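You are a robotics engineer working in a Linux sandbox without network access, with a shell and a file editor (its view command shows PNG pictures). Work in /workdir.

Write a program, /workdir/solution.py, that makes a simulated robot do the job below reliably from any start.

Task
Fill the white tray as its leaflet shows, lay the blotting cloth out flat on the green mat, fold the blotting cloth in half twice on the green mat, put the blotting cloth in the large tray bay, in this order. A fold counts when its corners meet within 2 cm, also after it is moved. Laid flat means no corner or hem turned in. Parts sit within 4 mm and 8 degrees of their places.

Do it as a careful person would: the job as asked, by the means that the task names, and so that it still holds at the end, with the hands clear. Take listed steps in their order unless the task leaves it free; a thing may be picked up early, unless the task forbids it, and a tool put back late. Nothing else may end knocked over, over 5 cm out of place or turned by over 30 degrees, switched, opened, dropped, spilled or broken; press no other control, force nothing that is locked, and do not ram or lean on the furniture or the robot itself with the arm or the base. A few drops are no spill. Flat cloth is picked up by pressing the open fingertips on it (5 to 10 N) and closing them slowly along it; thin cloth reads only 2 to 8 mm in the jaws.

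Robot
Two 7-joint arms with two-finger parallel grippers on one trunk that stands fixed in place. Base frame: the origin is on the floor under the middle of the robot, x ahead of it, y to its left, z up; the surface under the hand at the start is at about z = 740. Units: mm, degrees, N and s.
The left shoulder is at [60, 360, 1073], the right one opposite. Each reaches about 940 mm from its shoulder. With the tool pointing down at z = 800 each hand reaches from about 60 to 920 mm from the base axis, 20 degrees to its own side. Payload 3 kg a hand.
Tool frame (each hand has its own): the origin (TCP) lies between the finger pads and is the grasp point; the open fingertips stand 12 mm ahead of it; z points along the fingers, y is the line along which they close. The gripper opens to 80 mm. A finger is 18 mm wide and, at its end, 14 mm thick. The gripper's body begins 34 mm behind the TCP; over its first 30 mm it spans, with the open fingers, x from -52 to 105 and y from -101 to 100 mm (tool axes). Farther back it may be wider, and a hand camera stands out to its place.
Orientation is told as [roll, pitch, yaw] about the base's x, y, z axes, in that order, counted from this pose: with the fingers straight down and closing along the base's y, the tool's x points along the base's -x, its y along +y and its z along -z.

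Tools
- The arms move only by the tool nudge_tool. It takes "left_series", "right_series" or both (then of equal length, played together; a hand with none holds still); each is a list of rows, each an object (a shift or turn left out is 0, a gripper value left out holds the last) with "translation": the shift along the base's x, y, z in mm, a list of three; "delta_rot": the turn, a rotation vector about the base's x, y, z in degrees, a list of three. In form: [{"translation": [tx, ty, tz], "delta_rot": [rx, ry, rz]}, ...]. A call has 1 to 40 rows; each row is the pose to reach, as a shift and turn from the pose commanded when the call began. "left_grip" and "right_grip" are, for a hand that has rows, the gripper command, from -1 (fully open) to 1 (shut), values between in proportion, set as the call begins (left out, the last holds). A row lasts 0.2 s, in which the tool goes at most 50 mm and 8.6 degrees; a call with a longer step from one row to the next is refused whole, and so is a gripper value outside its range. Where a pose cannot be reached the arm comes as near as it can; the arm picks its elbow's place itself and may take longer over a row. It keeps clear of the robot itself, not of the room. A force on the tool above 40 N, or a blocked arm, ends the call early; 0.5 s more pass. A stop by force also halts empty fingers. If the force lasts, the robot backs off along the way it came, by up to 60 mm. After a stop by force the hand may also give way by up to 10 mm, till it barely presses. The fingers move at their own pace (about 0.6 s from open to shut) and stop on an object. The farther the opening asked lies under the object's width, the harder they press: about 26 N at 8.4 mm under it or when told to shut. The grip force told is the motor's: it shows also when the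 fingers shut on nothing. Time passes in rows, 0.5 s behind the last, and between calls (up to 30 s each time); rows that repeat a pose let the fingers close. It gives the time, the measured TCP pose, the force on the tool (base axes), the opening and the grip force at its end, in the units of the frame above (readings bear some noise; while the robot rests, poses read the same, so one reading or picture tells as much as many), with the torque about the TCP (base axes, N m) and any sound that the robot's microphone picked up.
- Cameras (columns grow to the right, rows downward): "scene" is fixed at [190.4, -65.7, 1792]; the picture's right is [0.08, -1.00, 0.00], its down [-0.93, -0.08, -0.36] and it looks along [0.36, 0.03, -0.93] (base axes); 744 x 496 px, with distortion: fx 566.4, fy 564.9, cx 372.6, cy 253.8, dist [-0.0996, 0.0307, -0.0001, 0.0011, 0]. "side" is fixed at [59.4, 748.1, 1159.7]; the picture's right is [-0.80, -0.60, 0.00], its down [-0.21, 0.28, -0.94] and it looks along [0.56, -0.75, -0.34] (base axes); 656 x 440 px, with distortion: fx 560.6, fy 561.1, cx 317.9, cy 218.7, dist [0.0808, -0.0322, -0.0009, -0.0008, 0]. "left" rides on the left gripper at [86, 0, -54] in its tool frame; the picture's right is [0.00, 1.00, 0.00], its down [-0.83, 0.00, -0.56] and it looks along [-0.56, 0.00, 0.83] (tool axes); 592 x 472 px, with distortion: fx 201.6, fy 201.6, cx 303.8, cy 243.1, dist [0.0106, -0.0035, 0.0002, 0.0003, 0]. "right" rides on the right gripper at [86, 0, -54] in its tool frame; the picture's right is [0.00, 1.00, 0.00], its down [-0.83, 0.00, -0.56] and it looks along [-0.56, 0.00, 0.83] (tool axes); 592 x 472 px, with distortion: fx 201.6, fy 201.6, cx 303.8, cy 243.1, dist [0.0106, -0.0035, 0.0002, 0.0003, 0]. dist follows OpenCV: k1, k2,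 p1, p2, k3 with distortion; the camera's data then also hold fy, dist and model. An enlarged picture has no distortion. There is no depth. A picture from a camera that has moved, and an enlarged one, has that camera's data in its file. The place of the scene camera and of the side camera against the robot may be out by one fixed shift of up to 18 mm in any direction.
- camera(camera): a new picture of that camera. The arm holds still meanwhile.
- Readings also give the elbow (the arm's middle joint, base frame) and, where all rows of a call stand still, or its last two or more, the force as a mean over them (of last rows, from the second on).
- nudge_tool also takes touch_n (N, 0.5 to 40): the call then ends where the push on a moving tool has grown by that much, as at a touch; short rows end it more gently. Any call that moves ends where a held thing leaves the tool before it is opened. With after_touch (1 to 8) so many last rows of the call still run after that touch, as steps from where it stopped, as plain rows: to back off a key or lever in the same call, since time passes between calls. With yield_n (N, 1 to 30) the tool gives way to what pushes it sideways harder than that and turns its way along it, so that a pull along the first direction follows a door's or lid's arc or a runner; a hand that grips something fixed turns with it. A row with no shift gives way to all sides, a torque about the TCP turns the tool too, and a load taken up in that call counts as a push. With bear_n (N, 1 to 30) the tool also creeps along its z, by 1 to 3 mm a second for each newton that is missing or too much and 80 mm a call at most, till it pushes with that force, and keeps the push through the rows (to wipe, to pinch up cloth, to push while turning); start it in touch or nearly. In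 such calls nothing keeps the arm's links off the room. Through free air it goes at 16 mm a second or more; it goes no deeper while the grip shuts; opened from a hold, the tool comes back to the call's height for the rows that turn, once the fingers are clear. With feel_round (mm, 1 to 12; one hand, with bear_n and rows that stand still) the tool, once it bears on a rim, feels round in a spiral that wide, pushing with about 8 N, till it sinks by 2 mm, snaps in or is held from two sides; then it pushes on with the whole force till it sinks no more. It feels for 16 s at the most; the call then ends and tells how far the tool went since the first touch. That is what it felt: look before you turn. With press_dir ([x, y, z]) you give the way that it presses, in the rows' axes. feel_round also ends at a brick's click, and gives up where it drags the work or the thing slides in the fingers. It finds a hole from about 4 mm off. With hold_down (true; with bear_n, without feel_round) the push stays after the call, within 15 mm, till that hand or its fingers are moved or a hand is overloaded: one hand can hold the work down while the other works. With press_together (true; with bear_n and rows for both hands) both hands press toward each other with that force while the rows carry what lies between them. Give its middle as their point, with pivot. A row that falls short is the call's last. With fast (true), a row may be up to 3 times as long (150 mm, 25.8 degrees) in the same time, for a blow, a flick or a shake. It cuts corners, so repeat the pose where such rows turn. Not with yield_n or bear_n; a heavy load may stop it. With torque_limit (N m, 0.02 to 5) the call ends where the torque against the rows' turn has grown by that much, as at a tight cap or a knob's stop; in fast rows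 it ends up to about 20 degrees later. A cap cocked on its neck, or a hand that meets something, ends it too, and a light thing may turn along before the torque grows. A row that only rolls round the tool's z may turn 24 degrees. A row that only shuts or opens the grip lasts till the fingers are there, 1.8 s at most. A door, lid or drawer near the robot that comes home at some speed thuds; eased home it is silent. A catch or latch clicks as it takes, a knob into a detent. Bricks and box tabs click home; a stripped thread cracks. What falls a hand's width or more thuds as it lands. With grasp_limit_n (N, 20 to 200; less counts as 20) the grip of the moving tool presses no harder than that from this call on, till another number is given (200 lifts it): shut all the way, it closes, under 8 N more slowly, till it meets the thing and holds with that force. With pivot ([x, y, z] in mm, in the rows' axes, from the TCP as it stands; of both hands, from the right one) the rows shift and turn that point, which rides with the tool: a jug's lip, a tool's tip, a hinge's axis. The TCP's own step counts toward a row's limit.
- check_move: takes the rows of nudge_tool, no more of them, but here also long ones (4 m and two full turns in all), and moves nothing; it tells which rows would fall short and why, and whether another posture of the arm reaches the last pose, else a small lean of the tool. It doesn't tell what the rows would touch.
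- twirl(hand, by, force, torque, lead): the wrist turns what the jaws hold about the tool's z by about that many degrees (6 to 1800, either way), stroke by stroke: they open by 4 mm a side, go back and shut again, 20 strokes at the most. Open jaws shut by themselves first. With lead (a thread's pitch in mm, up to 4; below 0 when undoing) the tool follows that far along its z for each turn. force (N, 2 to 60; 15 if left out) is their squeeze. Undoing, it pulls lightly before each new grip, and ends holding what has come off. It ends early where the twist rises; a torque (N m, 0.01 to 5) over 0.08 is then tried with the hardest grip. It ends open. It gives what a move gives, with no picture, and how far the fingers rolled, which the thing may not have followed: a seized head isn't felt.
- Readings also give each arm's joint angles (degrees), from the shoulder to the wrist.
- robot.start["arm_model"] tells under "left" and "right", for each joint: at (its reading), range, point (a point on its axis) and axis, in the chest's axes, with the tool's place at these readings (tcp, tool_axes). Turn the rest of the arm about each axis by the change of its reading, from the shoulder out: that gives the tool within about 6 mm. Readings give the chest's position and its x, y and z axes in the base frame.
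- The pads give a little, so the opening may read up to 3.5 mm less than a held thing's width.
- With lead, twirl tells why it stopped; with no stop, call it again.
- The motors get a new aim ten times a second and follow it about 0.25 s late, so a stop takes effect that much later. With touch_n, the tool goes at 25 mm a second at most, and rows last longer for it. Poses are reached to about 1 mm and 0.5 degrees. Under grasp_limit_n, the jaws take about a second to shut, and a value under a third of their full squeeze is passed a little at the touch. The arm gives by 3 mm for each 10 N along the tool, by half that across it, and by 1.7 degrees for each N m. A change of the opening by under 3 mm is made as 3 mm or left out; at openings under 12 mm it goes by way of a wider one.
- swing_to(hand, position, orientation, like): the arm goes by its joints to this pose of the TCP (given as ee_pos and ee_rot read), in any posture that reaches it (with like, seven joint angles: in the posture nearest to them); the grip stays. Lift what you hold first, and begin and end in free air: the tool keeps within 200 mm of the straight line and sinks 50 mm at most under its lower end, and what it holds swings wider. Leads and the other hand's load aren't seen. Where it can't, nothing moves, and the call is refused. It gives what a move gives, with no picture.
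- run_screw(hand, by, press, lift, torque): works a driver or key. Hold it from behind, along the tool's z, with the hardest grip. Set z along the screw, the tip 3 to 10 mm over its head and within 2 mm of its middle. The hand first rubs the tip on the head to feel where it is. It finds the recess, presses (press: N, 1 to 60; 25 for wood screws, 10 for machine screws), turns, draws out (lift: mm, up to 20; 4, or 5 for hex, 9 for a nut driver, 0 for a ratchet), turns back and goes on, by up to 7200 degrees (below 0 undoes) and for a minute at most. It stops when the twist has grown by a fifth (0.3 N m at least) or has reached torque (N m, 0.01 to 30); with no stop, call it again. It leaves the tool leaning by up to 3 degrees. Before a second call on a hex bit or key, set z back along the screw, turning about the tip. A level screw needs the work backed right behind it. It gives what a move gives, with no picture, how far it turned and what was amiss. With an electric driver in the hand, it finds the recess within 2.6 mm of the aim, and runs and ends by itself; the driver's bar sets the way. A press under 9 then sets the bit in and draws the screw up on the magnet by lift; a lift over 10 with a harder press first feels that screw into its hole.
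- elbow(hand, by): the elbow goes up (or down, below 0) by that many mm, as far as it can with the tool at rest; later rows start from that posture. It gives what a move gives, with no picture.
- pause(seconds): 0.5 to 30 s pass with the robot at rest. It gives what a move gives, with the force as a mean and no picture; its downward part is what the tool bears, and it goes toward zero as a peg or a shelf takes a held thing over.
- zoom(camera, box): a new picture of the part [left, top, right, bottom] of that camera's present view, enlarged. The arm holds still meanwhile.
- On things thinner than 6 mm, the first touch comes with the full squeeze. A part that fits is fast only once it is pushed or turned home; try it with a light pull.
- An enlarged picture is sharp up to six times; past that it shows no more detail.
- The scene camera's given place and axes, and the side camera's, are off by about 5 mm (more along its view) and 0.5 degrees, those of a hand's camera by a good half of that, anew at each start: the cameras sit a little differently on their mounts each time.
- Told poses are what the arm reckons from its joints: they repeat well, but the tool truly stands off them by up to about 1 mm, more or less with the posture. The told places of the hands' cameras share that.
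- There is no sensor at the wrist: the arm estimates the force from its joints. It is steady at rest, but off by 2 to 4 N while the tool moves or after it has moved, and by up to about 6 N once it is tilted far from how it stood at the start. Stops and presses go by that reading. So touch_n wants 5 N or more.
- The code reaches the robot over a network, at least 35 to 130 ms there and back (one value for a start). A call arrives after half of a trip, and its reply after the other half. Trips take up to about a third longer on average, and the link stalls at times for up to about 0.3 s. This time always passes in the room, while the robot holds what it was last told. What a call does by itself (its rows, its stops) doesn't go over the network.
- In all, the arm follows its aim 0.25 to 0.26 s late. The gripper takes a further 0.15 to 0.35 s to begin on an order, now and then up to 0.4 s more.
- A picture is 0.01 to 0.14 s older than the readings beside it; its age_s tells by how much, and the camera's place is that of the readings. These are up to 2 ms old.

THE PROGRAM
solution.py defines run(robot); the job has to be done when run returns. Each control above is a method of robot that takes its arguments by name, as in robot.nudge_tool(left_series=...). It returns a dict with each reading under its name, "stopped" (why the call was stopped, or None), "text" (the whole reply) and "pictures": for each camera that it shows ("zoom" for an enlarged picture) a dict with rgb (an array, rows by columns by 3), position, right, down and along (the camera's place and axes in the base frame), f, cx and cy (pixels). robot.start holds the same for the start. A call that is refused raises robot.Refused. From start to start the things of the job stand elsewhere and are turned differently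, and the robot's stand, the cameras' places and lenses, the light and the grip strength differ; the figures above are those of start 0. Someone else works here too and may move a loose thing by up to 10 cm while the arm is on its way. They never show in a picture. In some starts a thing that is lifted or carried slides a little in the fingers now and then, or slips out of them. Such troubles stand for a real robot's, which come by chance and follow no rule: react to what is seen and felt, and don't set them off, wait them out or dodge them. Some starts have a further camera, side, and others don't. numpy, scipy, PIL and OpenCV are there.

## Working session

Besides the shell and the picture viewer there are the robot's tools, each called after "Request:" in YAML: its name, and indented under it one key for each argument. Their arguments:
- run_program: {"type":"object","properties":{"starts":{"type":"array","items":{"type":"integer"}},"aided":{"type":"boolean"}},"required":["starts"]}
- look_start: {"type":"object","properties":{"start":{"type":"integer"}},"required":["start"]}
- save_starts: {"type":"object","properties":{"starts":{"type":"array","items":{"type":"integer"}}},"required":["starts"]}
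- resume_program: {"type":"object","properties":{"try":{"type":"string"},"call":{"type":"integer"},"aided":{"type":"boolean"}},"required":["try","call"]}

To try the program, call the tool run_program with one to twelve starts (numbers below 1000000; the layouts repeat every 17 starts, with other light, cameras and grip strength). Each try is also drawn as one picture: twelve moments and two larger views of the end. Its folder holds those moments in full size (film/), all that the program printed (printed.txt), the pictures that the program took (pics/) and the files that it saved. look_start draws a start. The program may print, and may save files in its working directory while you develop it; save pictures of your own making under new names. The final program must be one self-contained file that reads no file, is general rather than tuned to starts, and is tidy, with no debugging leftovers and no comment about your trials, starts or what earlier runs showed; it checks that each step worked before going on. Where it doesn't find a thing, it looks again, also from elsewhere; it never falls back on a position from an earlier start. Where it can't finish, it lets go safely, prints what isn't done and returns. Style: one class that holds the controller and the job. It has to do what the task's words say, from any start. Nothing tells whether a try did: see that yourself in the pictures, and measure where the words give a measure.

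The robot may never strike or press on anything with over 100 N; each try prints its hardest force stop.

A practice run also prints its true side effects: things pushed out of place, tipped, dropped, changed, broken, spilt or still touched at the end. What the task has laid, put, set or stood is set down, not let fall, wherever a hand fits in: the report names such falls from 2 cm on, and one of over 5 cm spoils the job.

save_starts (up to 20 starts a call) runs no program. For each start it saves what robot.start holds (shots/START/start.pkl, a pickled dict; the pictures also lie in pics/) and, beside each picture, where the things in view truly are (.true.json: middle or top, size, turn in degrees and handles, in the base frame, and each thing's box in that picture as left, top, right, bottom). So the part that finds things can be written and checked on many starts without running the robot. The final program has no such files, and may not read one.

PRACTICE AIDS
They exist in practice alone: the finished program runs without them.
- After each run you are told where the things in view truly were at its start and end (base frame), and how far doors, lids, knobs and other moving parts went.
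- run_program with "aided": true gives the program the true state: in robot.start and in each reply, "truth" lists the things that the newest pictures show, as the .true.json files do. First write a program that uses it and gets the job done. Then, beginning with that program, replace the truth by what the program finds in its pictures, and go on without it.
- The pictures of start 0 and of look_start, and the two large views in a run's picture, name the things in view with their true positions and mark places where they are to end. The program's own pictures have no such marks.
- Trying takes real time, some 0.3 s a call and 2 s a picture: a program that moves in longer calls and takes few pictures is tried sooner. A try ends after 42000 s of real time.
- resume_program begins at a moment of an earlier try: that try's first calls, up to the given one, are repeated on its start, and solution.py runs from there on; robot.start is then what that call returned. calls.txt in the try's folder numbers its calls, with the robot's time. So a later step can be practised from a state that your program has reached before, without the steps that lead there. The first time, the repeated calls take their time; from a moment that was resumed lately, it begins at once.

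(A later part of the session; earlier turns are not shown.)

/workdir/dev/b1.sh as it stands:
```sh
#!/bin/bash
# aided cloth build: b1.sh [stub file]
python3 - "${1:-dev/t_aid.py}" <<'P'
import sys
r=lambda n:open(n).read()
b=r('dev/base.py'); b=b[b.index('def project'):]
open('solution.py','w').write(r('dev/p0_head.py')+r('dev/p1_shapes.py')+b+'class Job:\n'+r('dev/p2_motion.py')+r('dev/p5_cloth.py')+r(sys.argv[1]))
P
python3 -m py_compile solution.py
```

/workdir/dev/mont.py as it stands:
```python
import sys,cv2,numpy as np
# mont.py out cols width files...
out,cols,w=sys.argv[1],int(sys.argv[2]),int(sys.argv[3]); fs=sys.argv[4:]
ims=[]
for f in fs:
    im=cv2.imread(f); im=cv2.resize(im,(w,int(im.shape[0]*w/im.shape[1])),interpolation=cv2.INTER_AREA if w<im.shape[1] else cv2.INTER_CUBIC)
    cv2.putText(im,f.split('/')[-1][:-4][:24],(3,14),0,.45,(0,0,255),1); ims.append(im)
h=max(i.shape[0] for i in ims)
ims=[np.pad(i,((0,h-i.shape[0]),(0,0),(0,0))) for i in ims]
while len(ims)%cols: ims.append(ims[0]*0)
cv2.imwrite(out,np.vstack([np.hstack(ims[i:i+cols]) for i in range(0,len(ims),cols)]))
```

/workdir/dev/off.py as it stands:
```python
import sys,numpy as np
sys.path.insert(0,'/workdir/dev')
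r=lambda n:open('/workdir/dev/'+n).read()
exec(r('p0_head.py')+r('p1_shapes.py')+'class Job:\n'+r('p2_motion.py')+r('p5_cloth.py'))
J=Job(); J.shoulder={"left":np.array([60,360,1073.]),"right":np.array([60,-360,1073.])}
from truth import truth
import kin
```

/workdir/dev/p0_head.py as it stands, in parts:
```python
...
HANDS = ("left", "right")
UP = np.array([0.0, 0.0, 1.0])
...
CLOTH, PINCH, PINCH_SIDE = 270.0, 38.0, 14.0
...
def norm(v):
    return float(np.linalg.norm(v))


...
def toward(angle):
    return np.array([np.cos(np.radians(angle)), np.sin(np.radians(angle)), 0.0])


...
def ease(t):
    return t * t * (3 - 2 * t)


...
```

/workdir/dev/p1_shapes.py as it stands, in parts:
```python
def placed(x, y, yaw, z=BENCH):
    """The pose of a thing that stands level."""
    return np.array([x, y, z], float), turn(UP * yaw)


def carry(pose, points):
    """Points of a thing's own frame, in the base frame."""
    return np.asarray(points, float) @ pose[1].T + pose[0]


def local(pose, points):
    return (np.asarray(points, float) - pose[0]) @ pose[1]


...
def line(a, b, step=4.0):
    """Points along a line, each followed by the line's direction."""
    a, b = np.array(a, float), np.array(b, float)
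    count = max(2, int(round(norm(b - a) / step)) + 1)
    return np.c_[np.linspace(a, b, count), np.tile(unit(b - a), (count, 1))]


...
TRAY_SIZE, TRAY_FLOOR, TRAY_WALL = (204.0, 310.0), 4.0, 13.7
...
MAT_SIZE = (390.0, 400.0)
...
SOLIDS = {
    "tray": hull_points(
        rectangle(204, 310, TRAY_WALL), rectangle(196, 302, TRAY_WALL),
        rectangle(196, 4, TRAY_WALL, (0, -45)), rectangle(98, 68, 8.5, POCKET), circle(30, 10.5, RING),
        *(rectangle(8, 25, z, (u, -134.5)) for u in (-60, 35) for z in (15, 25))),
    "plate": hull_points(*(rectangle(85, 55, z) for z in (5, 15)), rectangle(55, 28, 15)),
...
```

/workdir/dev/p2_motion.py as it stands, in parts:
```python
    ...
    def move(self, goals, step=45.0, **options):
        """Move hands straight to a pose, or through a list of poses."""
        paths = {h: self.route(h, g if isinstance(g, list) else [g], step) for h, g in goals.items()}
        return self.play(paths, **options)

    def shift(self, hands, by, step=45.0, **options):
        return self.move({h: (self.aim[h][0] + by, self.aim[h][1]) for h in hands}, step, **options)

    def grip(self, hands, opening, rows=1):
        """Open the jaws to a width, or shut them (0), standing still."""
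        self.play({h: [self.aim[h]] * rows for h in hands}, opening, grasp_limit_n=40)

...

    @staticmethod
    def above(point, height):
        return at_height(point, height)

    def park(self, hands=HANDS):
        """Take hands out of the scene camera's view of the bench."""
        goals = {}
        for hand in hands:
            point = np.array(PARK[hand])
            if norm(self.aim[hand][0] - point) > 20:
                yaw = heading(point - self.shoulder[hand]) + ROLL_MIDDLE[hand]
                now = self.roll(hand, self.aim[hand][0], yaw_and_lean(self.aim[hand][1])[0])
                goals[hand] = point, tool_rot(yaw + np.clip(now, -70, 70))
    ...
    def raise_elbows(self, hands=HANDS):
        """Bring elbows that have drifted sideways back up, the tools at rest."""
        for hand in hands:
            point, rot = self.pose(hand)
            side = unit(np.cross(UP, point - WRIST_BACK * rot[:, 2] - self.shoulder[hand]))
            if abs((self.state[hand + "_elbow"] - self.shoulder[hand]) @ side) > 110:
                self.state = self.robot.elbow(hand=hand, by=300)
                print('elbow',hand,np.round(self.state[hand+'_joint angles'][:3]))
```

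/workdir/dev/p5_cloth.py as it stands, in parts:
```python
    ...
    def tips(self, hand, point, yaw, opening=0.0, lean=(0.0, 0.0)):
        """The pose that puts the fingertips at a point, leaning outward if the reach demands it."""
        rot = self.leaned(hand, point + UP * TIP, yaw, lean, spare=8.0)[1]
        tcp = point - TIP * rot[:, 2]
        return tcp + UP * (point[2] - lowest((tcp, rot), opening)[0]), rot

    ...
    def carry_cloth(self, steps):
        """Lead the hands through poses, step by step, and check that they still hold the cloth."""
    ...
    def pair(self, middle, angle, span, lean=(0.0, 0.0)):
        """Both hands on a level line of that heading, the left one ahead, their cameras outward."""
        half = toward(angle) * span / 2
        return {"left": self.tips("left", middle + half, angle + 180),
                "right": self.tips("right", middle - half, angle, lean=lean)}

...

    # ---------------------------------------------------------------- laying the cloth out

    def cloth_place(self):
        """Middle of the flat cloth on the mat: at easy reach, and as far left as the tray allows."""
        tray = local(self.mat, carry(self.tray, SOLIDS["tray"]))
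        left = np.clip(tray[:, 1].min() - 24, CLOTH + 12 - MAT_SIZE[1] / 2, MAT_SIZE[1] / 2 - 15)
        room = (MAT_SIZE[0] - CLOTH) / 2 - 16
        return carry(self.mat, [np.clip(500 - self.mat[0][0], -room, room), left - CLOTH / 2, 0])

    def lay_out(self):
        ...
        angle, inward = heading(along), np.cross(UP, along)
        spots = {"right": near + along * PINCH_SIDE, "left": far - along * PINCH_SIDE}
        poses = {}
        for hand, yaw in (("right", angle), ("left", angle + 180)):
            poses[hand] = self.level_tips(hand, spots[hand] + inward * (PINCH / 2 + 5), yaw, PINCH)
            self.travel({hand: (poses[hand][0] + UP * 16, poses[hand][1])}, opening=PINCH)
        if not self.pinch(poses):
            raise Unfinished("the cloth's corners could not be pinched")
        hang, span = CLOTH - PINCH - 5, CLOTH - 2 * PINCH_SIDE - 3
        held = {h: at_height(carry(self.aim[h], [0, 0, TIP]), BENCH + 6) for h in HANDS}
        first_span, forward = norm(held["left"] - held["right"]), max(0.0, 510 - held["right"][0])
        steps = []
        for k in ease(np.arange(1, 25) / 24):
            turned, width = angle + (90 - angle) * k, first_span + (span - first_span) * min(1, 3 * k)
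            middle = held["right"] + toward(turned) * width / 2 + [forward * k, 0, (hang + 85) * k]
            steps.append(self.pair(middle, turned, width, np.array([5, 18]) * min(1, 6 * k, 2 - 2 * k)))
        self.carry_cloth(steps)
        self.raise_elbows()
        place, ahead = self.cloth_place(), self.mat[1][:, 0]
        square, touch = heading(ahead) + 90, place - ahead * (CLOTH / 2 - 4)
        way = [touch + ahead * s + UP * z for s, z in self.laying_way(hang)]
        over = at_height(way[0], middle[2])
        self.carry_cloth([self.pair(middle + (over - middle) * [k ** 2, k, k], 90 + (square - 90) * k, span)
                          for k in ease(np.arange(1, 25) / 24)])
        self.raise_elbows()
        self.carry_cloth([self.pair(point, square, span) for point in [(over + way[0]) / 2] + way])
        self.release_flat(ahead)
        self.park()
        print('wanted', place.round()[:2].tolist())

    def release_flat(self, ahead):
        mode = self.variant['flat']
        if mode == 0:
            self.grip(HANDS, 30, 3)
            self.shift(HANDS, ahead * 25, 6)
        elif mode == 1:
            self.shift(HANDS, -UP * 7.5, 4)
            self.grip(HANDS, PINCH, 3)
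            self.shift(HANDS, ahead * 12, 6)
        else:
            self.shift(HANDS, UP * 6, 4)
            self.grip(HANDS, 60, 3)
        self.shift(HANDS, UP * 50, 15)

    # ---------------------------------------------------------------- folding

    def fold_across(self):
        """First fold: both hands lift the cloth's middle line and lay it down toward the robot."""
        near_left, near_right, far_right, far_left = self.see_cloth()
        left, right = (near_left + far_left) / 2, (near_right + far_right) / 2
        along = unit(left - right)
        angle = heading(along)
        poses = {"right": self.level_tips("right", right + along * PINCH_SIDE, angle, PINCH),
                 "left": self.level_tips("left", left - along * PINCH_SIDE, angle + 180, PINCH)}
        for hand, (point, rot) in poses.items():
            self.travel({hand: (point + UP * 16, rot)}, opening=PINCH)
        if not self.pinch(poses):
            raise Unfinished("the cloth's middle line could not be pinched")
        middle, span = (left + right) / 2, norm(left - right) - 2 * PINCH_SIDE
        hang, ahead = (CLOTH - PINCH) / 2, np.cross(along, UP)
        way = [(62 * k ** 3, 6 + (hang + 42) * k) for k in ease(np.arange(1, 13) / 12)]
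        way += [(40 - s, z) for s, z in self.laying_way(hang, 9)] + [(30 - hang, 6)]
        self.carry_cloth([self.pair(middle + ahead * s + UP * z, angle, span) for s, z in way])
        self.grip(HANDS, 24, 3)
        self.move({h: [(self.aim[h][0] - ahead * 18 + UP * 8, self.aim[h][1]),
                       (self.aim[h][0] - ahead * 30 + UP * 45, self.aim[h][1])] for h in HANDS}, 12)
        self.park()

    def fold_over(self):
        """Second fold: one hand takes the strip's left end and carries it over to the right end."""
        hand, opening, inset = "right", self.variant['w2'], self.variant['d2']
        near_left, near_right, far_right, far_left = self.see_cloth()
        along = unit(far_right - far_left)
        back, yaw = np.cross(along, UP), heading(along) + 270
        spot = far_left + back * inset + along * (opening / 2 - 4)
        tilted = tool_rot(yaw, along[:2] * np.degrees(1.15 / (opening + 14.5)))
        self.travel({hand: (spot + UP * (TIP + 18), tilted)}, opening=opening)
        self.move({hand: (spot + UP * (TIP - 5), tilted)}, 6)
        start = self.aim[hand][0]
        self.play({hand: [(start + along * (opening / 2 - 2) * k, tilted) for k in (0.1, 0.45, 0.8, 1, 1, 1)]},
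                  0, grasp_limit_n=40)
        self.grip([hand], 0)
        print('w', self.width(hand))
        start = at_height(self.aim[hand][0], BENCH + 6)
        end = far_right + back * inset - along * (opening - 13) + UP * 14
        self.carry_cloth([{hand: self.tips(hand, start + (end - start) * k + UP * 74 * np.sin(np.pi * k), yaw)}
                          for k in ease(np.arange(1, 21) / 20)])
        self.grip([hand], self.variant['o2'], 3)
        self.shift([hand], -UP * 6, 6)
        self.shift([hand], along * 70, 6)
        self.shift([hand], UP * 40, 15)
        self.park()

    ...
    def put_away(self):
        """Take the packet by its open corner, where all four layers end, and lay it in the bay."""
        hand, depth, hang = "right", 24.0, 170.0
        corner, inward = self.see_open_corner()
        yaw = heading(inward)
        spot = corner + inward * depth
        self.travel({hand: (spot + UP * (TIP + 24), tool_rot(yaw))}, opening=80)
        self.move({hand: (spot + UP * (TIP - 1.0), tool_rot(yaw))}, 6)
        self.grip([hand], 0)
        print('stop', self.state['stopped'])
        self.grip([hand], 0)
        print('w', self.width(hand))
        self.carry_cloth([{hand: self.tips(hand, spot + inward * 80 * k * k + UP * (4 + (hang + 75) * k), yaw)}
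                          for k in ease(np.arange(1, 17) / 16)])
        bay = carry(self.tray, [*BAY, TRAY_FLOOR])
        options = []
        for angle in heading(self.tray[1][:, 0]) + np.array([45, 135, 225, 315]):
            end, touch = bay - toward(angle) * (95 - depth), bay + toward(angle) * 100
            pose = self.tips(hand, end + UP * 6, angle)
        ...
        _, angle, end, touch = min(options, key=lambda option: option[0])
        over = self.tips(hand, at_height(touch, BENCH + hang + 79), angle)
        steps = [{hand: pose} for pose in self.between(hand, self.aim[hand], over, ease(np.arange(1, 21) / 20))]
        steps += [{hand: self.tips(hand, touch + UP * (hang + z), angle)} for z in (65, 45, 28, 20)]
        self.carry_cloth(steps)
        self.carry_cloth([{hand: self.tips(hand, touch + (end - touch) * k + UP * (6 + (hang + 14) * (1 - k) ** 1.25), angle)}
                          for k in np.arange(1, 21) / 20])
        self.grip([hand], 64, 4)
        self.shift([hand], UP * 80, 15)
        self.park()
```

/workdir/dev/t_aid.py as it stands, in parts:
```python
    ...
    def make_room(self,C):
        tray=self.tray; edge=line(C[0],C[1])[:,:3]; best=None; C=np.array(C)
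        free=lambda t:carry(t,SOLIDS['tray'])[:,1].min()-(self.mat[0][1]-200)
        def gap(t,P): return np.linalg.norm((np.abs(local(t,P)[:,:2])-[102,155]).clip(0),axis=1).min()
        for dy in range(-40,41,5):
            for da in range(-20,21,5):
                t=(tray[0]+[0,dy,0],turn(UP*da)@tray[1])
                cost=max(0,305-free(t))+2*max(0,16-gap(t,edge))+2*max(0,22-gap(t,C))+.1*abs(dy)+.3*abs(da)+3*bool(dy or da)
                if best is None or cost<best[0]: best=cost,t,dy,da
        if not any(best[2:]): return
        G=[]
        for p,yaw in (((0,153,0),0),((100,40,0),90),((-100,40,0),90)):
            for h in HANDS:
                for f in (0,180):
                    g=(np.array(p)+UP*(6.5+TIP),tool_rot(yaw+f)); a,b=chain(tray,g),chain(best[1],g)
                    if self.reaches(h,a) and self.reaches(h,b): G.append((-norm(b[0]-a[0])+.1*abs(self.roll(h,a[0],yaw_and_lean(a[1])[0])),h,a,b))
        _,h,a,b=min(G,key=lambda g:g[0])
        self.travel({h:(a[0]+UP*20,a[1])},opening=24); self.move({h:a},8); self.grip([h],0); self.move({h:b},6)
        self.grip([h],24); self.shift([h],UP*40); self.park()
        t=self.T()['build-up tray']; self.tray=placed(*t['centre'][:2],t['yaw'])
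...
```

View /tmp/a.png

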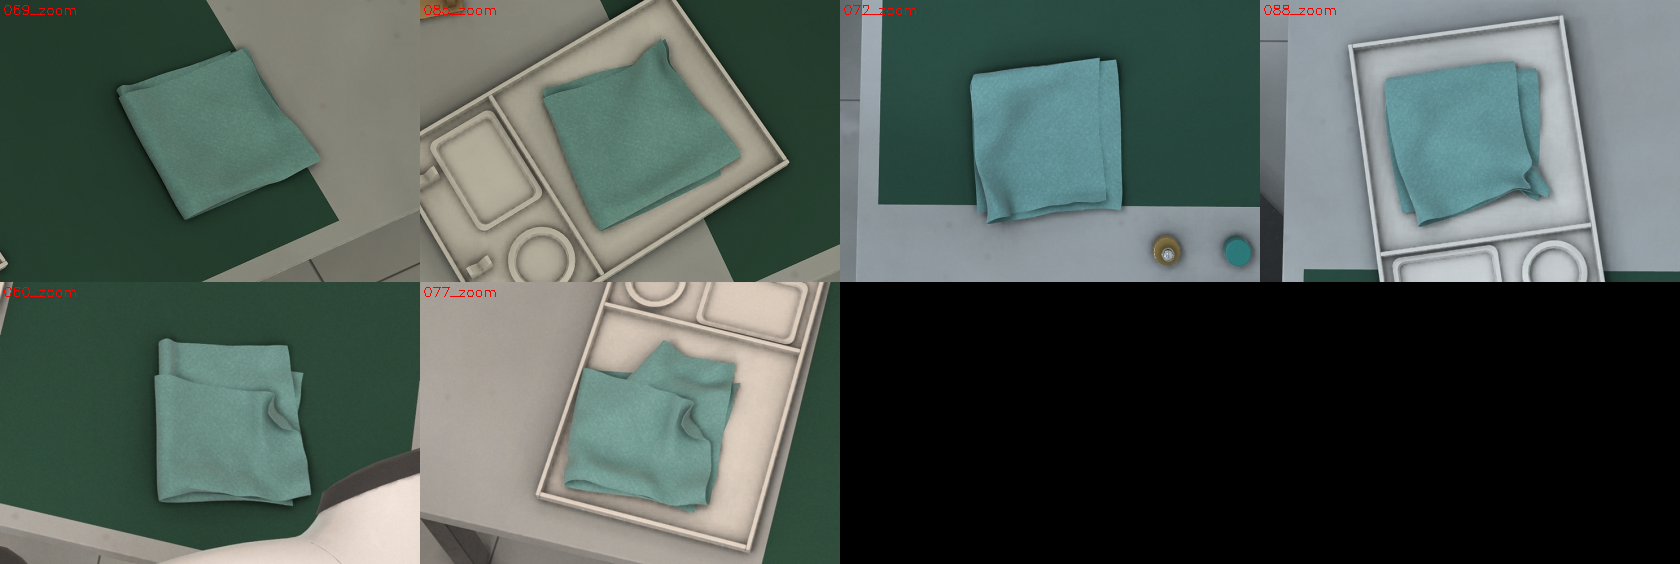

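```bash
cd /workdir && python3 - <<'E'
p=open('dev/p5_cloth.py').read()
a=p.index('    @staticmethod\n    def laying_way');b=p.index('    # ---------------------------------------------------------------- laying')
p=p[:a]+'''    @staticmethod
    def laying_way(hang, drag, last=7.0):
        """Way (ahead, up) of the fingertips that lays down cloth hanging from them, its far end at 0.

        The end touches down earlier and is dragged to its place, which keeps its hem from turning in.
        """
        count = int((hang + drag) / 10)
        way = [(-drag - 20, hang + 48), (-drag - 16, hang + 34), (-drag - 9, hang + 21)]
        return way + [((hang + 4) * k - drag * (1 - k) ** 2, last + (hang + 12 - last) * (1 - k))
                      for k in np.arange(count + 1) / count]

'''+p[b:]
p=p.replace("CLOTH - 2 * PINCH_SIDE - 3","CLOTH - 2 * PINCH_SIDE + self.variant['span']")
p=p.replace("place - ahead * (CLOTH / 2 - 4)","place - ahead * CLOTH / 2")
p=p.replace("self.laying_way(hang)]","self.laying_way(hang, min(100.0, touch[0] - 290))]")
a=p.index('    def release_flat');b=p.index('    # ---------------------------------------------------------------- folding')
p=p[:a]+'''    def release_flat(self, ahead):
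        self.shift(HANDS, -UP * 8, 4)
        self.grip(HANDS, PINCH, 3)
        outward = {"left": np.cross(UP, ahead), "right": np.cross(ahead, UP)}
        self.move({h: (self.aim[h][0] + ahead * 12 + outward[h] * self.variant['out'], self.aim[h][1]) for h in HANDS}, 5)
        self.shift(HANDS, UP * 50, 15)

'''+p[b:]
p=p.replace("tray[:, 1].min() - 24, CLOTH + 12 -","tray[:, 1].min() - 32, CLOTH + 8 -")
a=p.index('        way = [(62 * k ** 3');b=p.index('        self.grip(HANDS, 24, 3)')
p=p[:a]+'''        end = self.strip_place(middle, along)
        way = [end - ahead * s + UP * z for s, z in self.laying_way(hang, 20, 9) + [(hang + 10, 6)]]
        rise = way[0] - middle
        way = [middle + rise * [k ** 3, k ** 3, k] + UP * 6 * (1 - k) for k in ease(np.arange(1, 13) / 12)] + way
        self.carry_cloth([self.pair(point, angle, span) for point in way])
'''+p[b:]
p=p.replace('''    def fold_across(self):''','''    def strip_place(self, middle, along):
        """Where the middle of the strip's open edge is to lie, so that a finger fits beside its left end."""
        ahead, tray, options = np.cross(along, UP), carry(self.tray, SOLIDS["tray"]), []
        for dx in range(-30, 41, 10):
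            for dy in range(-30, 21, 2):
                end = middle + ahead * dx + along * dy
                left, right = end + along * (CLOTH / 2 + 4), end - along * (CLOTH / 2 + 4)
                finger = left - ahead * 52 + along * 19 + np.outer([-9, 9], ahead)
                edge = np.vstack([finger, line(left, left - ahead * CLOTH / 2, 20)[:, :3] + along * 4])
                gap = np.linalg.norm((np.abs(local(self.tray, edge)[:, :2]) - np.array(TRAY_SIZE) / 2 + 10).clip(0), axis=1).min() - 10
                over = -MAT_SIZE[1] / 2 - local(self.mat, right)[1]
                options.append((5 * max(0, 5 - gap) + max(0, over + 12) + 0.1 * abs(dy) + 0.05 * abs(dx - 30), dx, dy, gap, over))
        _, dx, dy, gap, over = min(options)
        print('strip', dx, dy, round(gap), round(over))
        return middle + ahead * dx + along * dy

    def fold_across(self):''')
p=p.replace("self.grip([hand], self.variant['o2'], 3)\n        self.shift([hand], -UP * 6, 6)\n        self.shift([hand], along * 70, 6)","self.grip([hand], 40, 3)\n        self.shift([hand], UP * (self.variant['h'] - 14), 6)\n        self.shift([hand], along * 60, 6)")
p=p.replace('''        self.shift([hand], UP * 80, 15)
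        self.park()
''','''        self.shift([hand], UP * 45, 15)
        self.grip([hand], 0)
        inward = toward(angle)
        if self.variant['pat']:
            self.move({hand: [self.tips(hand, end - inward * 6 + UP * z, angle) for z in (30, 2, 50)]}, 8)
        else:
            self.move({hand: [self.tips(hand, end + inward * s + UP * z, angle) for s, z in ((50, 40), (50, 7), (-22, 6), (-22, 50))]}, 8)
        self.park()
''')
p=p.replace("        print('stop', self.state['stopped'])\n","        if self.state['stopped']: print('stop')\n")
open('dev/p5_cloth.py','w').write(p)
p=open('dev/p2_motion.py').read()
p=p.replace("                print('elbow',hand,np.round(self.state[hand+'_joint angles'][:3]))","")
open('dev/p2_motion.py','w').write(p)
p=open('dev/t_aid.py').read()
import re
p=re.sub(r"self.variant=dict\(.*?\); print","self.variant=dict(span=int(g.choice([-2,2])),out=int(g.choice([4,9])),w2=46,d2=int(g.choice([46,56])),h=int(g.choice([9,12])),pat=int(g.integers(2))); print",p)
p=p.replace("range(-40,41,5)","range(-44,45,4)").replace("305-free","315-free")
open('dev/t_aid.py','w').write(p)
E
bash dev/b1.sh; python3 - <<'E'
exec(open('/workdir/dev/off.py').read())
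J.mat=placed(555,-405,0);J.tray=placed(574,-100,2)
print(J.cloth_place(), J.strip_place(J.cloth_place(),toward(90)))
print(np.round(J.laying_way(227,100))[:8].tolist())
E
```

```text
strip 30 0 10 -41
[ 511.         -425.46532685  740.        ] [ 541.         -425.46532685  740.        ]
[[-120.0, 275.0], [-116.0, 261.0], [-109.0, 248.0], [-100.0, 239.0], [-87.0, 232.0], [-73.0, 224.0], [-60.0, 217.0], [-48.0, 210.0]]
```

Request:
run_program:
  starts: [0,3,6,7,9,10,12,15]
  aided: true

```text
start 0: the program ran to its end; ended at 146 s after 61 calls; force stops 1, the hardest at 40 N; side effects: none; picture: runs/034_start0/film.png
truly, at the start (base frame, mm): build-up tray middle [523.0, 42.0, 752.0], turned 110.0 degrees; welled mixing plate middle [729.0, 245.0, 747.0], turned 1.0 degrees; rinsing cup middle [709.0, 353.0, 765.0], turned -118.0 degrees; build-up brush middle [740.0, 14.0, 763.0], turned -89.0 degrees; blotting cloth middle [522.0, 296.0, 742.0], its own corners [[376.0, 333.0, 741.0], [398.0, 206.0, 741.0], [655.0, 198.0, 741.0], [606.0, 227.0, 752.0]], 59% lying open; green mat top [555.0, -255.0, 740.0], turned -90.0 degrees; large tray bay top [472.0, 24.0, 744.0], turned 110.0 degrees; premolar section middle [800.0, -103.0, 762.0], turned -90.0 degrees; premolar die middle [800.0, -144.0, 760.0], turned -90.0 degrees; wooden brush rest middle [739.0, 27.0, 752.0], turned -89.0 degrees; incisor section middle [801.0, -186.0, 763.0], turned -90.0 degrees; molar die middle [800.0, -228.0, 760.0], turned -90.0 degrees; double molar section middle [845.0, -102.0, 762.0], turned -90.0 degrees; canine die middle [845.0, -144.0, 760.0], turned -90.0 degrees; single molar section middle [845.0, -186.0, 762.0], turned -90.0 degrees
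truly, at the end (base frame, mm): build-up tray middle [523.0, 36.0, 752.0], turned 110.0 degrees; welled mixing plate middle [729.0, 245.0, 747.0], turned 1.0 degrees; rinsing cup middle [709.0, 353.0, 765.0], turned -118.0 degrees; build-up brush middle [740.0, 14.0, 763.0], turned -89.0 degrees; blotting cloth middle [481.0, -311.0, 747.0], its own corners [[547.0, -388.0, 741.0], [551.0, -393.0, 741.0], [529.0, -402.0, 752.0], [540.0, -203.0, 741.0]], 33% lying open; green mat top [555.0, -255.0, 740.0], turned -90.0 degrees; large tray bay top [472.0, 17.0, 744.0], turned 110.0 degrees; ball nut middle [635.0, -493.0, 752.0], turned -90.0 degrees; joint cover middle [702.0, -493.0, 747.0], turned -90.0 degrees; molar die middle [800.0, -228.0, 760.0], turned -90.0 degrees; upper articulator frame middle [697.0, -560.0, 745.0], turned -90.0 degrees; ball nut middle [635.0, -627.0, 752.0], turned -90.0 degrees; incisor section middle [801.0, -186.0, 763.0], turned -90.0 degrees; numbered cast base middle [840.0, -360.0, 757.0], turned -90.0 degrees; joint cover middle [702.0, -627.0, 747.0], turned -90.0 degrees; premolar die middle [800.0, -144.0, 760.0], turned -90.0 degrees
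2 4 46 46 12 0
wanted [511.0, -280.0]
flat (0.98, [272, 279, 270, 261], 745.0, [508.0, -279.0])
strip 30 0 26 -37
fold1 ([-6.0, 3.0, -1.0], [-3.0, -8.0, 0.0])
w 9.1
fold2 (201, [[-2, -45, -3], [6, -48, -2], [-16, -53, 8], [12, 146, -3]], 783.0)
stop
w 0.0
the cloth left the fingers [24.3, 0.0] [[290.0, 600.0, 1060.0], [492.0, -340.0, 1000.0]] None []

start 3: the program ran to its end; ended at 166 s after 70 calls; force stops 2, the hardest at 45 N; side effects: none; picture: runs/034_start3/film.png
truly, at the start (base frame, mm): build-up tray middle [418.0, -139.0, 752.0], turned 174.0 degrees; welled mixing plate middle [666.0, 179.0, 747.0], turned 90.0 degrees; rinsing cup middle [685.0, 291.0, 765.0], turned 95.0 degrees; build-up brush middle [669.0, 133.0, 759.0], turned 117.0 degrees; blotting cloth middle [404.0, 193.0, 743.0], its own corners [[260.0, 232.0, 741.0], [279.0, 105.0, 741.0], [535.0, 93.0, 741.0], [487.0, 123.0, 752.0]], 59% lying open; green mat top [455.0, -355.0, 740.0], turned -90.0 degrees; large tray bay top [413.0, -193.0, 744.0], turned 174.0 degrees; wooden brush rest middle [645.0, -23.0, 752.0], turned -90.0 degrees; premolar section middle [700.0, -203.0, 762.0], turned -90.0 degrees; premolar die middle [700.0, -244.0, 760.0], turned -90.0 degrees; incisor section middle [701.0, -286.0, 763.0], turned -90.0 degrees; molar die middle [700.0, -328.0, 760.0], turned -90.0 degrees; double molar section middle [745.0, -202.0, 762.0], turned -90.0 degrees; canine die middle [745.0, -244.0, 760.0], turned -90.0 degrees; single molar section middle [745.0, -286.0, 762.0], turned -90.0 degrees; build-up tray leaflet middle [865.0, 75.0, 873.0], turned -96.0 degrees
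truly, at the end (base frame, mm): build-up tray middle [418.0, -94.0, 752.0], turned 179.0 degrees; welled mixing plate middle [666.0, 179.0, 747.0], turned 90.0 degrees; rinsing cup middle [685.0, 291.0, 765.0], turned 95.0 degrees; build-up brush middle [669.0, 133.0, 759.0], turned 117.0 degrees; blotting cloth middle [418.0, -149.0, 748.0], its own corners [[492.0, -204.0, 745.0], [490.0, -207.0, 745.0], [491.0, -211.0, 751.0], [492.0, -200.0, 758.0]], 27% lying open; green mat top [455.0, -355.0, 740.0], turned -90.0 degrees; large tray bay top [418.0, -148.0, 744.0], turned 179.0 degrees; ball nut middle [535.0, -593.0, 752.0], turned -90.0 degrees; ball nut middle [535.0, -727.0, 752.0], turned -90.0 degrees; joint cover middle [602.0, -593.0, 747.0], turned -90.0 degrees; joint cover middle [602.0, -727.0, 747.0], turned -90.0 degrees
-2 4 46 46 12 0
wanted [499.0, -412.0]
flat (0.98, [272, 276, 265, 267], 749.0, [496.0, -413.0])
strip 30 0 5 -3
fold1 ([-6.0, 6.0, 0.0], [-5.0, -4.0, 0.0])
w 3.0
fold2 (13, [[-4, 4, -4], [3, -2, -4], [1, -6, 2], [-1, 4, 6]], 764.0)
stop
w 4.2
bay (15, [[1, 2, -5], [-1, -2, -5], [0, -6, 1], [1, 6, 8]], 763.0)

start 6: the program ran to its end; ended at 154 s after 59 calls; force stops 0; side effects: none; picture: runs/034_start6/film.png
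truly, at the start (base frame, mm): build-up tray middle [590.0, 57.0, 752.0], turned -89.0 degrees; welled mixing plate middle [766.0, 308.0, 747.0], turned 26.0 degrees; rinsing cup middle [797.0, 404.0, 765.0], turned 142.0 degrees; build-up brush middle [841.0, 77.0, 744.0], turned 104.0 degrees; blotting cloth middle [576.0, 355.0, 743.0], its own corners [[433.0, 399.0, 741.0], [448.0, 271.0, 741.0], [704.0, 251.0, 741.0], [657.0, 282.0, 752.0]], 60% lying open; green mat top [605.0, -205.0, 740.0], turned -90.0 degrees; large tray bay top [644.0, 58.0, 744.0], turned -89.0 degrees; incisor section middle [851.0, -136.0, 763.0], turned -90.0 degrees; molar die middle [850.0, -178.0, 760.0], turned -90.0 degrees; premolar die middle [850.0, -94.0, 760.0], turned -90.0 degrees; premolar section middle [850.0, -52.0, 762.0], turned -90.0 degrees; single molar section middle [895.0, -136.0, 762.0], turned -90.0 degrees; canine section middle [895.0, -178.0, 763.0], turned -90.0 degrees; canine die middle [895.0, -94.0, 760.0], turned -90.0 degrees; die rack middle [895.0, -115.0, 753.0], turned -90.0 degrees; double molar section middle [895.0, -52.0, 762.0], turned -90.0 degrees
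truly, at the end (base frame, mm): build-up tray middle [553.0, 148.0, 752.0], turned -90.0 degrees; welled mixing plate middle [766.0, 308.0, 747.0], turned 26.0 degrees; rinsing cup middle [797.0, 404.0, 765.0], turned 142.0 degrees; build-up brush middle [841.0, 77.0, 744.0], turned 104.0 degrees; blotting cloth middle [678.0, 13.0, 757.0], its own corners [[762.0, -15.0, 742.0], [760.0, -25.0, 742.0], [754.0, -35.0, 742.0], [748.0, -32.0, 761.0]], 23% lying open; green mat top [605.0, -205.0, 740.0], turned -90.0 degrees; large tray bay top [607.0, 148.0, 744.0], turned -90.0 degrees
2 9 46 56 12 0
wanted [561.0, -215.0]
flat (0.99, [271, 281, 270, 263], 746.0, [559.0, -215.0])
strip 30 0 11 -52
fold1 ([-6.0, 6.0, -1.0], [-4.0, -8.0, 0.0])
w 2.4
fold2 (29, [[4, 1, -7], [10, -4, -6], [-2, -5, 6], [-12, 9, 7]], 775.0)
w 2.6
bay (29, [[6, 12, -5], [4, 2, -5], [-2, -8, -5], [-8, -5, 14]], 789.0)

start 7: the program ran to its end; ended at 167 s after 68 calls; force stops 0; side effects: none; picture: runs/034_start7/film.png
truly, at the start (base frame, mm): build-up tray middle [591.0, -134.0, 752.0], turned -156.0 degrees; welled mixing plate middle [820.0, 153.0, 747.0], turned 34.0 degrees; rinsing cup middle [709.0, 309.0, 765.0], turned 28.0 degrees; build-up brush middle [838.0, -40.0, 763.0], turned -116.0 degrees; blotting cloth middle [555.0, 192.0, 743.0], its own corners [[409.0, 230.0, 741.0], [431.0, 101.0, 741.0], [688.0, 95.0, 741.0], [638.0, 123.0, 753.0]], 59% lying open; green mat top [605.0, -355.0, 740.0], turned -90.0 degrees; large tray bay top [614.0, -183.0, 744.0], turned -156.0 degrees; premolar die middle [850.0, -244.0, 760.0], turned -90.0 degrees; premolar section middle [850.0, -203.0, 762.0], turned -90.0 degrees; incisor section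 middle [851.0, -286.0, 763.0], turned -90.0 degrees; molar die middle [850.0, -328.0, 760.0], turned -90.0 degrees; canine die middle [895.0, -244.0, 760.0], turned -90.0 degrees; double molar section middle [895.0, -202.0, 762.0], turned -90.0 degrees; single molar section middle [895.0, -286.0, 762.0], turned -90.0 degrees; die rack middle [895.0, -265.0, 753.0], turned -90.0 degrees; canine section middle [895.0, -328.0, 763.0], turned -90.0 degrees
truly, at the end (base frame, mm): build-up tray middle [591.0, -92.0, 752.0], turned -176.0 degrees; welled mixing plate middle [820.0, 153.0, 747.0], turned 34.0 degrees; rinsing cup middle [709.0, 309.0, 765.0], turned 28.0 degrees; build-up brush middle [838.0, -40.0, 763.0], turned -116.0 degrees; blotting cloth middle [597.0, -148.0, 749.0], its own corners [[669.0, -210.0, 750.0], [670.0, -208.0, 750.0], [663.0, -215.0, 754.0], [665.0, -206.0, 762.0]], 26% lying open; green mat top [605.0, -355.0, 740.0], turned -90.0 degrees; large tray bay top [595.0, -146.0, 744.0], turned -176.0 degrees
2 4 46 56 9 0
wanted [561.0, -412.0]
flat (0.98, [272, 274, 267, 264], 749.0, [561.0, -414.0])
strip -30 10 8 -13
fold1 ([-5.0, 3.0, -1.0], [-2.0, -5.0, 0.0])
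w 3.6
fold2 (12, [[-1, 2, -5], [3, -1, -4], [-1, -5, 5], [-1, 3, 3]], 767.0)
w 4.0
bay (13, [[2, 0, -4], [3, 2, -4], [-4, -5, 0], [-2, 4, 8]], 764.0)

start 9: the program ran to its end; ended at 171 s after 67 calls; force stops 0; side effects: none; picture: runs/034_start9/film.png
truly, at the start (base frame, mm): build-up tray middle [577.0, -73.0, 752.0], turned -14.0 degrees; welled mixing plate middle [812.0, 237.0, 747.0], turned -107.0 degrees; rinsing cup middle [778.0, 344.0, 765.0], turned -141.0 degrees; build-up brush middle [847.0, 148.0, 744.0], turned 91.0 degrees; blotting cloth middle [562.0, 254.0, 742.0], its own corners [[421.0, 309.0, 741.0], [428.0, 179.0, 741.0], [682.0, 142.0, 741.0], [638.0, 176.0, 752.0]], 59% lying open; green mat top [605.0, -305.0, 740.0], turned -90.0 degrees; large tray bay top [591.0, -20.0, 744.0], turned -14.0 degrees; premolar section middle [850.0, -153.0, 762.0], turned -90.0 degrees; premolar die middle [850.0, -194.0, 760.0], turned -90.0 degrees; incisor section middle [851.0, -236.0, 763.0], turned -90.0 degrees; molar die middle [850.0, -278.0, 760.0], turned -90.0 degrees; wooden brush rest middle [795.0, 27.0, 752.0], turned -90.0 degrees; double molar section middle [895.0, -152.0, 762.0], turned -90.0 degrees; canine die middle [895.0, -194.0, 760.0], turned -90.0 degrees; single molar section middle [895.0, -236.0, 762.0], turned -90.0 degrees; die rack middle [895.0, -215.0, 753.0], turned -90.0 degrees
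truly, at the end (base frame, mm): build-up tray middle [577.0, -30.0, 752.0], turned -4.0 degrees; welled mixing plate middle [812.0, 237.0, 747.0], turned -107.0 degrees; rinsing cup middle [778.0, 344.0, 765.0], turned -141.0 degrees; build-up brush middle [847.0, 148.0, 744.0], turned 91.0 degrees; blotting cloth middle [607.0, 3.0, 751.0], its own corners [[655.0, -68.0, 748.0], [651.0, -71.0, 748.0], [645.0, -80.0, 765.0], [657.0, -77.0, 764.0]], 26% lying open; green mat top [605.0, -305.0, 740.0], turned -90.0 degrees; large tray bay top [581.0, 24.0, 744.0], turned -4.0 degrees
-2 9 46 56 12 0
wanted [561.0, -359.0]
flat (0.97, [269, 277, 263, 264], 748.0, [557.0, -360.0])
strip 30 6 13 -12
fold1 ([-6.0, 8.0, -1.0], [1.0, -1.0, 0.0])
w 3.0
fold2 (21, [[-4, 8, -7], [2, 1, -6], [2, -8, 5], [1, 0, 8]], 756.0)
w 3.6
bay (23, [[3, 6, -8], [-1, 3, -8], [-7, -6, 9], [5, -3, 8]], 768.0)

start 10: the program ran to its end; ended at 151 s after 60 calls; force stops 1, the hardest at 40 N; side effects: none; picture: runs/034_start10/film.png
truly, at the start (base frame, mm): build-up tray middle [529.0, -44.0, 752.0], turned 89.0 degrees; welled mixing plate middle [750.0, 101.0, 747.0], turned -105.0 degrees; rinsing cup middle [703.0, 217.0, 765.0], turned 73.0 degrees; build-up brush middle [779.0, 215.0, 744.0], turned 101.0 degrees; blotting cloth middle [522.0, 196.0, 742.0], its own corners [[376.0, 233.0, 741.0], [398.0, 106.0, 741.0], [655.0, 98.0, 741.0], [606.0, 127.0, 752.0]], 59% lying open; green mat top [555.0, -355.0, 740.0], turned -90.0 degrees; large tray bay top [475.0, -43.0, 744.0], turned 89.0 degrees; premolar section middle [800.0, -203.0, 762.0], turned -90.0 degrees; premolar die middle [800.0, -244.0, 760.0], turned -90.0 degrees; wooden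 brush rest middle [745.0, -23.0, 752.0], turned -90.0 degrees; incisor section middle [801.0, -286.0, 763.0], turned -90.0 degrees; molar die middle [800.0, -328.0, 760.0], turned -90.0 degrees
truly, at the end (base frame, mm): build-up tray middle [529.0, -44.0, 752.0], turned 89.0 degrees; welled mixing plate middle [750.0, 101.0, 747.0], turned -105.0 degrees; rinsing cup middle [703.0, 217.0, 765.0], turned 73.0 degrees; build-up brush middle [779.0, 215.0, 744.0], turned 101.0 degrees; blotting cloth middle [469.0, -37.0, 748.0], its own corners [[535.0, -98.0, 745.0], [536.0, -98.0, 745.0], [536.0, -106.0, 749.0], [539.0, -99.0, 755.0]], 28% lying open; green mat top [555.0, -355.0, 740.0], turned -90.0 degrees; large tray bay top [475.0, -43.0, 744.0], turned 89.0 degrees
2 4 46 56 12 0
wanted [511.0, -316.0]
flat (0.97, [273, 277, 272, 263], 754.0, [506.0, -317.0])
strip 30 0 14 -99
fold1 ([-6.0, 5.0, -1.0], [-3.0, -7.0, 0.0])
w 2.5
fold2 (25, [[2, 12, -2], [7, 7, -1], [1, -11, -1], [-11, -8, 5]], 757.0)
w 2.5
bay (11, [[-2, 2, -4], [0, 2, -4], [0, -6, 0], [2, 1, 6]], 763.0)

start 12: the program ran to its end; ended at 150 s after 63 calls; force stops 2, the hardest at 52 N; side effects: none; picture: runs/034_start12/film.png
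truly, at the start (base frame, mm): build-up tray middle [508.0, 62.0, 752.0], turned 163.0 degrees; welled mixing plate middle [711.0, 270.0, 747.0], turned 176.0 degrees; rinsing cup middle [763.0, 403.0, 765.0], turned -57.0 degrees; build-up brush middle [771.0, 117.0, 763.0], turned -108.0 degrees; blotting cloth middle [500.0, 361.0, 743.0], its own corners [[359.0, 408.0, 741.0], [371.0, 277.0, 741.0], [625.0, 253.0, 741.0], [578.0, 286.0, 752.0]], 60% lying open; green mat top [555.0, -205.0, 740.0], turned -90.0 degrees; large tray bay top [492.0, 10.0, 744.0], turned 163.0 degrees; incisor section middle [801.0, -136.0, 763.0], turned -90.0 degrees; premolar die middle [800.0, -94.0, 760.0], turned -90.0 degrees; molar die middle [800.0, -178.0, 760.0], turned -90.0 degrees; premolar section middle [800.0, -53.0, 762.0], turned -90.0 degrees; single molar section middle [845.0, -136.0, 762.0], turned -90.0 degrees; canine die middle [845.0, -94.0, 760.0], turned -90.0 degrees; canine section middle [845.0, -178.0, 763.0], turned -90.0 degrees; double molar section middle [845.0, -52.0, 762.0], turned -90.0 degrees; die rack middle [845.0, -115.0, 753.0], turned -90.0 degrees
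truly, at the end (base frame, mm): build-up tray middle [507.0, 77.0, 752.0], turned 173.0 degrees; welled mixing plate middle [711.0, 270.0, 747.0], turned 176.0 degrees; rinsing cup middle [763.0, 403.0, 765.0], turned -57.0 degrees; build-up brush middle [771.0, 117.0, 763.0], turned -108.0 degrees; blotting cloth middle [479.0, -313.0, 746.0], its own corners [[539.0, -394.0, 741.0], [543.0, -397.0, 742.0], [522.0, -409.0, 748.0], [552.0, -195.0, 741.0]], 34% lying open; green mat top [555.0, -205.0, 740.0], turned -90.0 degrees; large tray bay top [501.0, 23.0, 744.0], turned 173.0 degrees; ball nut middle [635.0, -443.0, 752.0], turned -90.0 degrees; joint cover middle [702.0, -443.0, 747.0], turned -90.0 degrees; upper articulator frame middle [697.0, -510.0, 745.0], turned -90.0 degrees; molar die middle [800.0, -178.0, 760.0], turned -90.0 degrees; numbered cast base middle [840.0, -310.0, 757.0], turned -90.0 degrees; incisor section middle [801.0, -136.0, 763.0], turned -90.0 degrees; articulator crossbar middle [820.0, -505.0, 745.0], turned -90.0 degrees; canine section middle [845.0, -178.0, 763.0], turned -90.0 degrees; premolar die middle [800.0, -94.0, 760.0], turned -90.0 degrees
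2 4 46 46 12 1
wanted [511.0, -256.0]
flat (0.95, [263, 272, 267, 265], 759.0, [507.0, -268.0])
strip 30 12 24 -13
fold1 ([-3.0, 2.0, -1.0], [2.0, -8.0, -6.0])
w 2.2
fold2 (216, [[0, -45, -2], [4, -48, -1], [-17, -60, 5], [13, 154, -2]], 771.0)
w 0.0
the cloth left the fingers [24.1, 0.0] [[290.0, 600.0, 1060.0], [512.0, -336.0, 1002.0]] None []

start 15: the program ran to its end; ended at 159 s after 68 calls; force stops 1, the hardest at 40 N; side effects: none; picture: runs/034_start15/film.png
truly, at the start (base frame, mm): build-up tray middle [574.0, -115.0, 752.0], turned 2.0 degrees; welled mixing plate middle [762.0, 104.0, 753.0], turned 171.0 degrees; rinsing cup middle [727.0, 219.0, 765.0], turned -79.0 degrees; build-up brush middle [784.0, 53.0, 745.0], turned 76.0 degrees; blotting cloth middle [504.0, 161.0, 743.0], its own corners [[359.0, 203.0, 741.0], [377.0, 74.0, 741.0], [633.0, 59.0, 741.0], [585.0, 90.0, 753.0]], 60% lying open; green mat top [555.0, -405.0, 740.0], turned -90.0 degrees; large tray bay top [572.0, -61.0, 744.0], turned 2.0 degrees; premolar die middle [800.0, -294.0, 760.0], turned -90.0 degrees; incisor section middle [801.0, -336.0, 763.0], turned -90.0 degrees; premolar section middle [800.0, -252.0, 762.0], turned -90.0 degrees; molar die middle [800.0, -378.0, 760.0], turned -90.0 degrees; single molar section middle [845.0, -336.0, 762.0], turned -90.0 degrees; canine die middle [845.0, -294.0, 760.0], turned -90.0 degrees; double molar section middle [845.0, -252.0, 762.0], turned -90.0 degrees; canine section middle [845.0, -378.0, 763.0], turned -90.0 degrees; wooden brush rest middle [739.0, -85.0, 752.0], turned -95.0 degrees
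truly, at the end (base frame, mm): build-up tray middle [583.0, -116.0, 752.0], turned 4.0 degrees; welled mixing plate middle [762.0, 104.0, 753.0], turned 171.0 degrees; rinsing cup middle [727.0, 219.0, 765.0], turned -79.0 degrees; build-up brush middle [784.0, 53.0, 745.0], turned 76.0 degrees; blotting cloth middle [607.0, -90.0, 750.0], its own corners [[673.0, -151.0, 747.0], [669.0, -153.0, 745.0], [672.0, -153.0, 749.0], [671.0, -137.0, 765.0]], 26% lying open; green mat top [555.0, -405.0, 740.0], turned -90.0 degrees; large tray bay top [579.0, -63.0, 744.0], turned 4.0 degrees
-2 9 46 46 9 0
wanted [511.0, -448.0]
flat (0.99, [270, 276, 269, 263], 748.0, [514.0, -443.0])
strip 30 -2 5 -20
fold1 ([-7.0, 6.0, -1.0], [-2.0, 0.0, -1.0])
w 7.1
fold2 (27, [[1, 7, -4], [7, 1, -3], [-2, -15, -4], [-5, 6, 12]], 767.0)
stop
w 3.0
bay (26, [[2, -2, -4], [-2, -4, -6], [1, -4, -2], [0, 12, 14]], 773.0)
```

```bash
cd /workdir; f=""; for s in 0 3 6 7 9 10 12 15; do f="$f $(ls runs/034_start$s/pics/*zoom.png | sed -n 3p)"; done; python3 dev/mont.py /tmp/a.png 4 420 $f; f=""; for s in 0 3 6 7 9 10 12 15; do f="$f $(ls runs/034_start$s/pics/*zoom.png | sed -n 2p)"; done; python3 dev/mont.py /tmp/b.png 4 420 $f
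```

```text
(no output)
```

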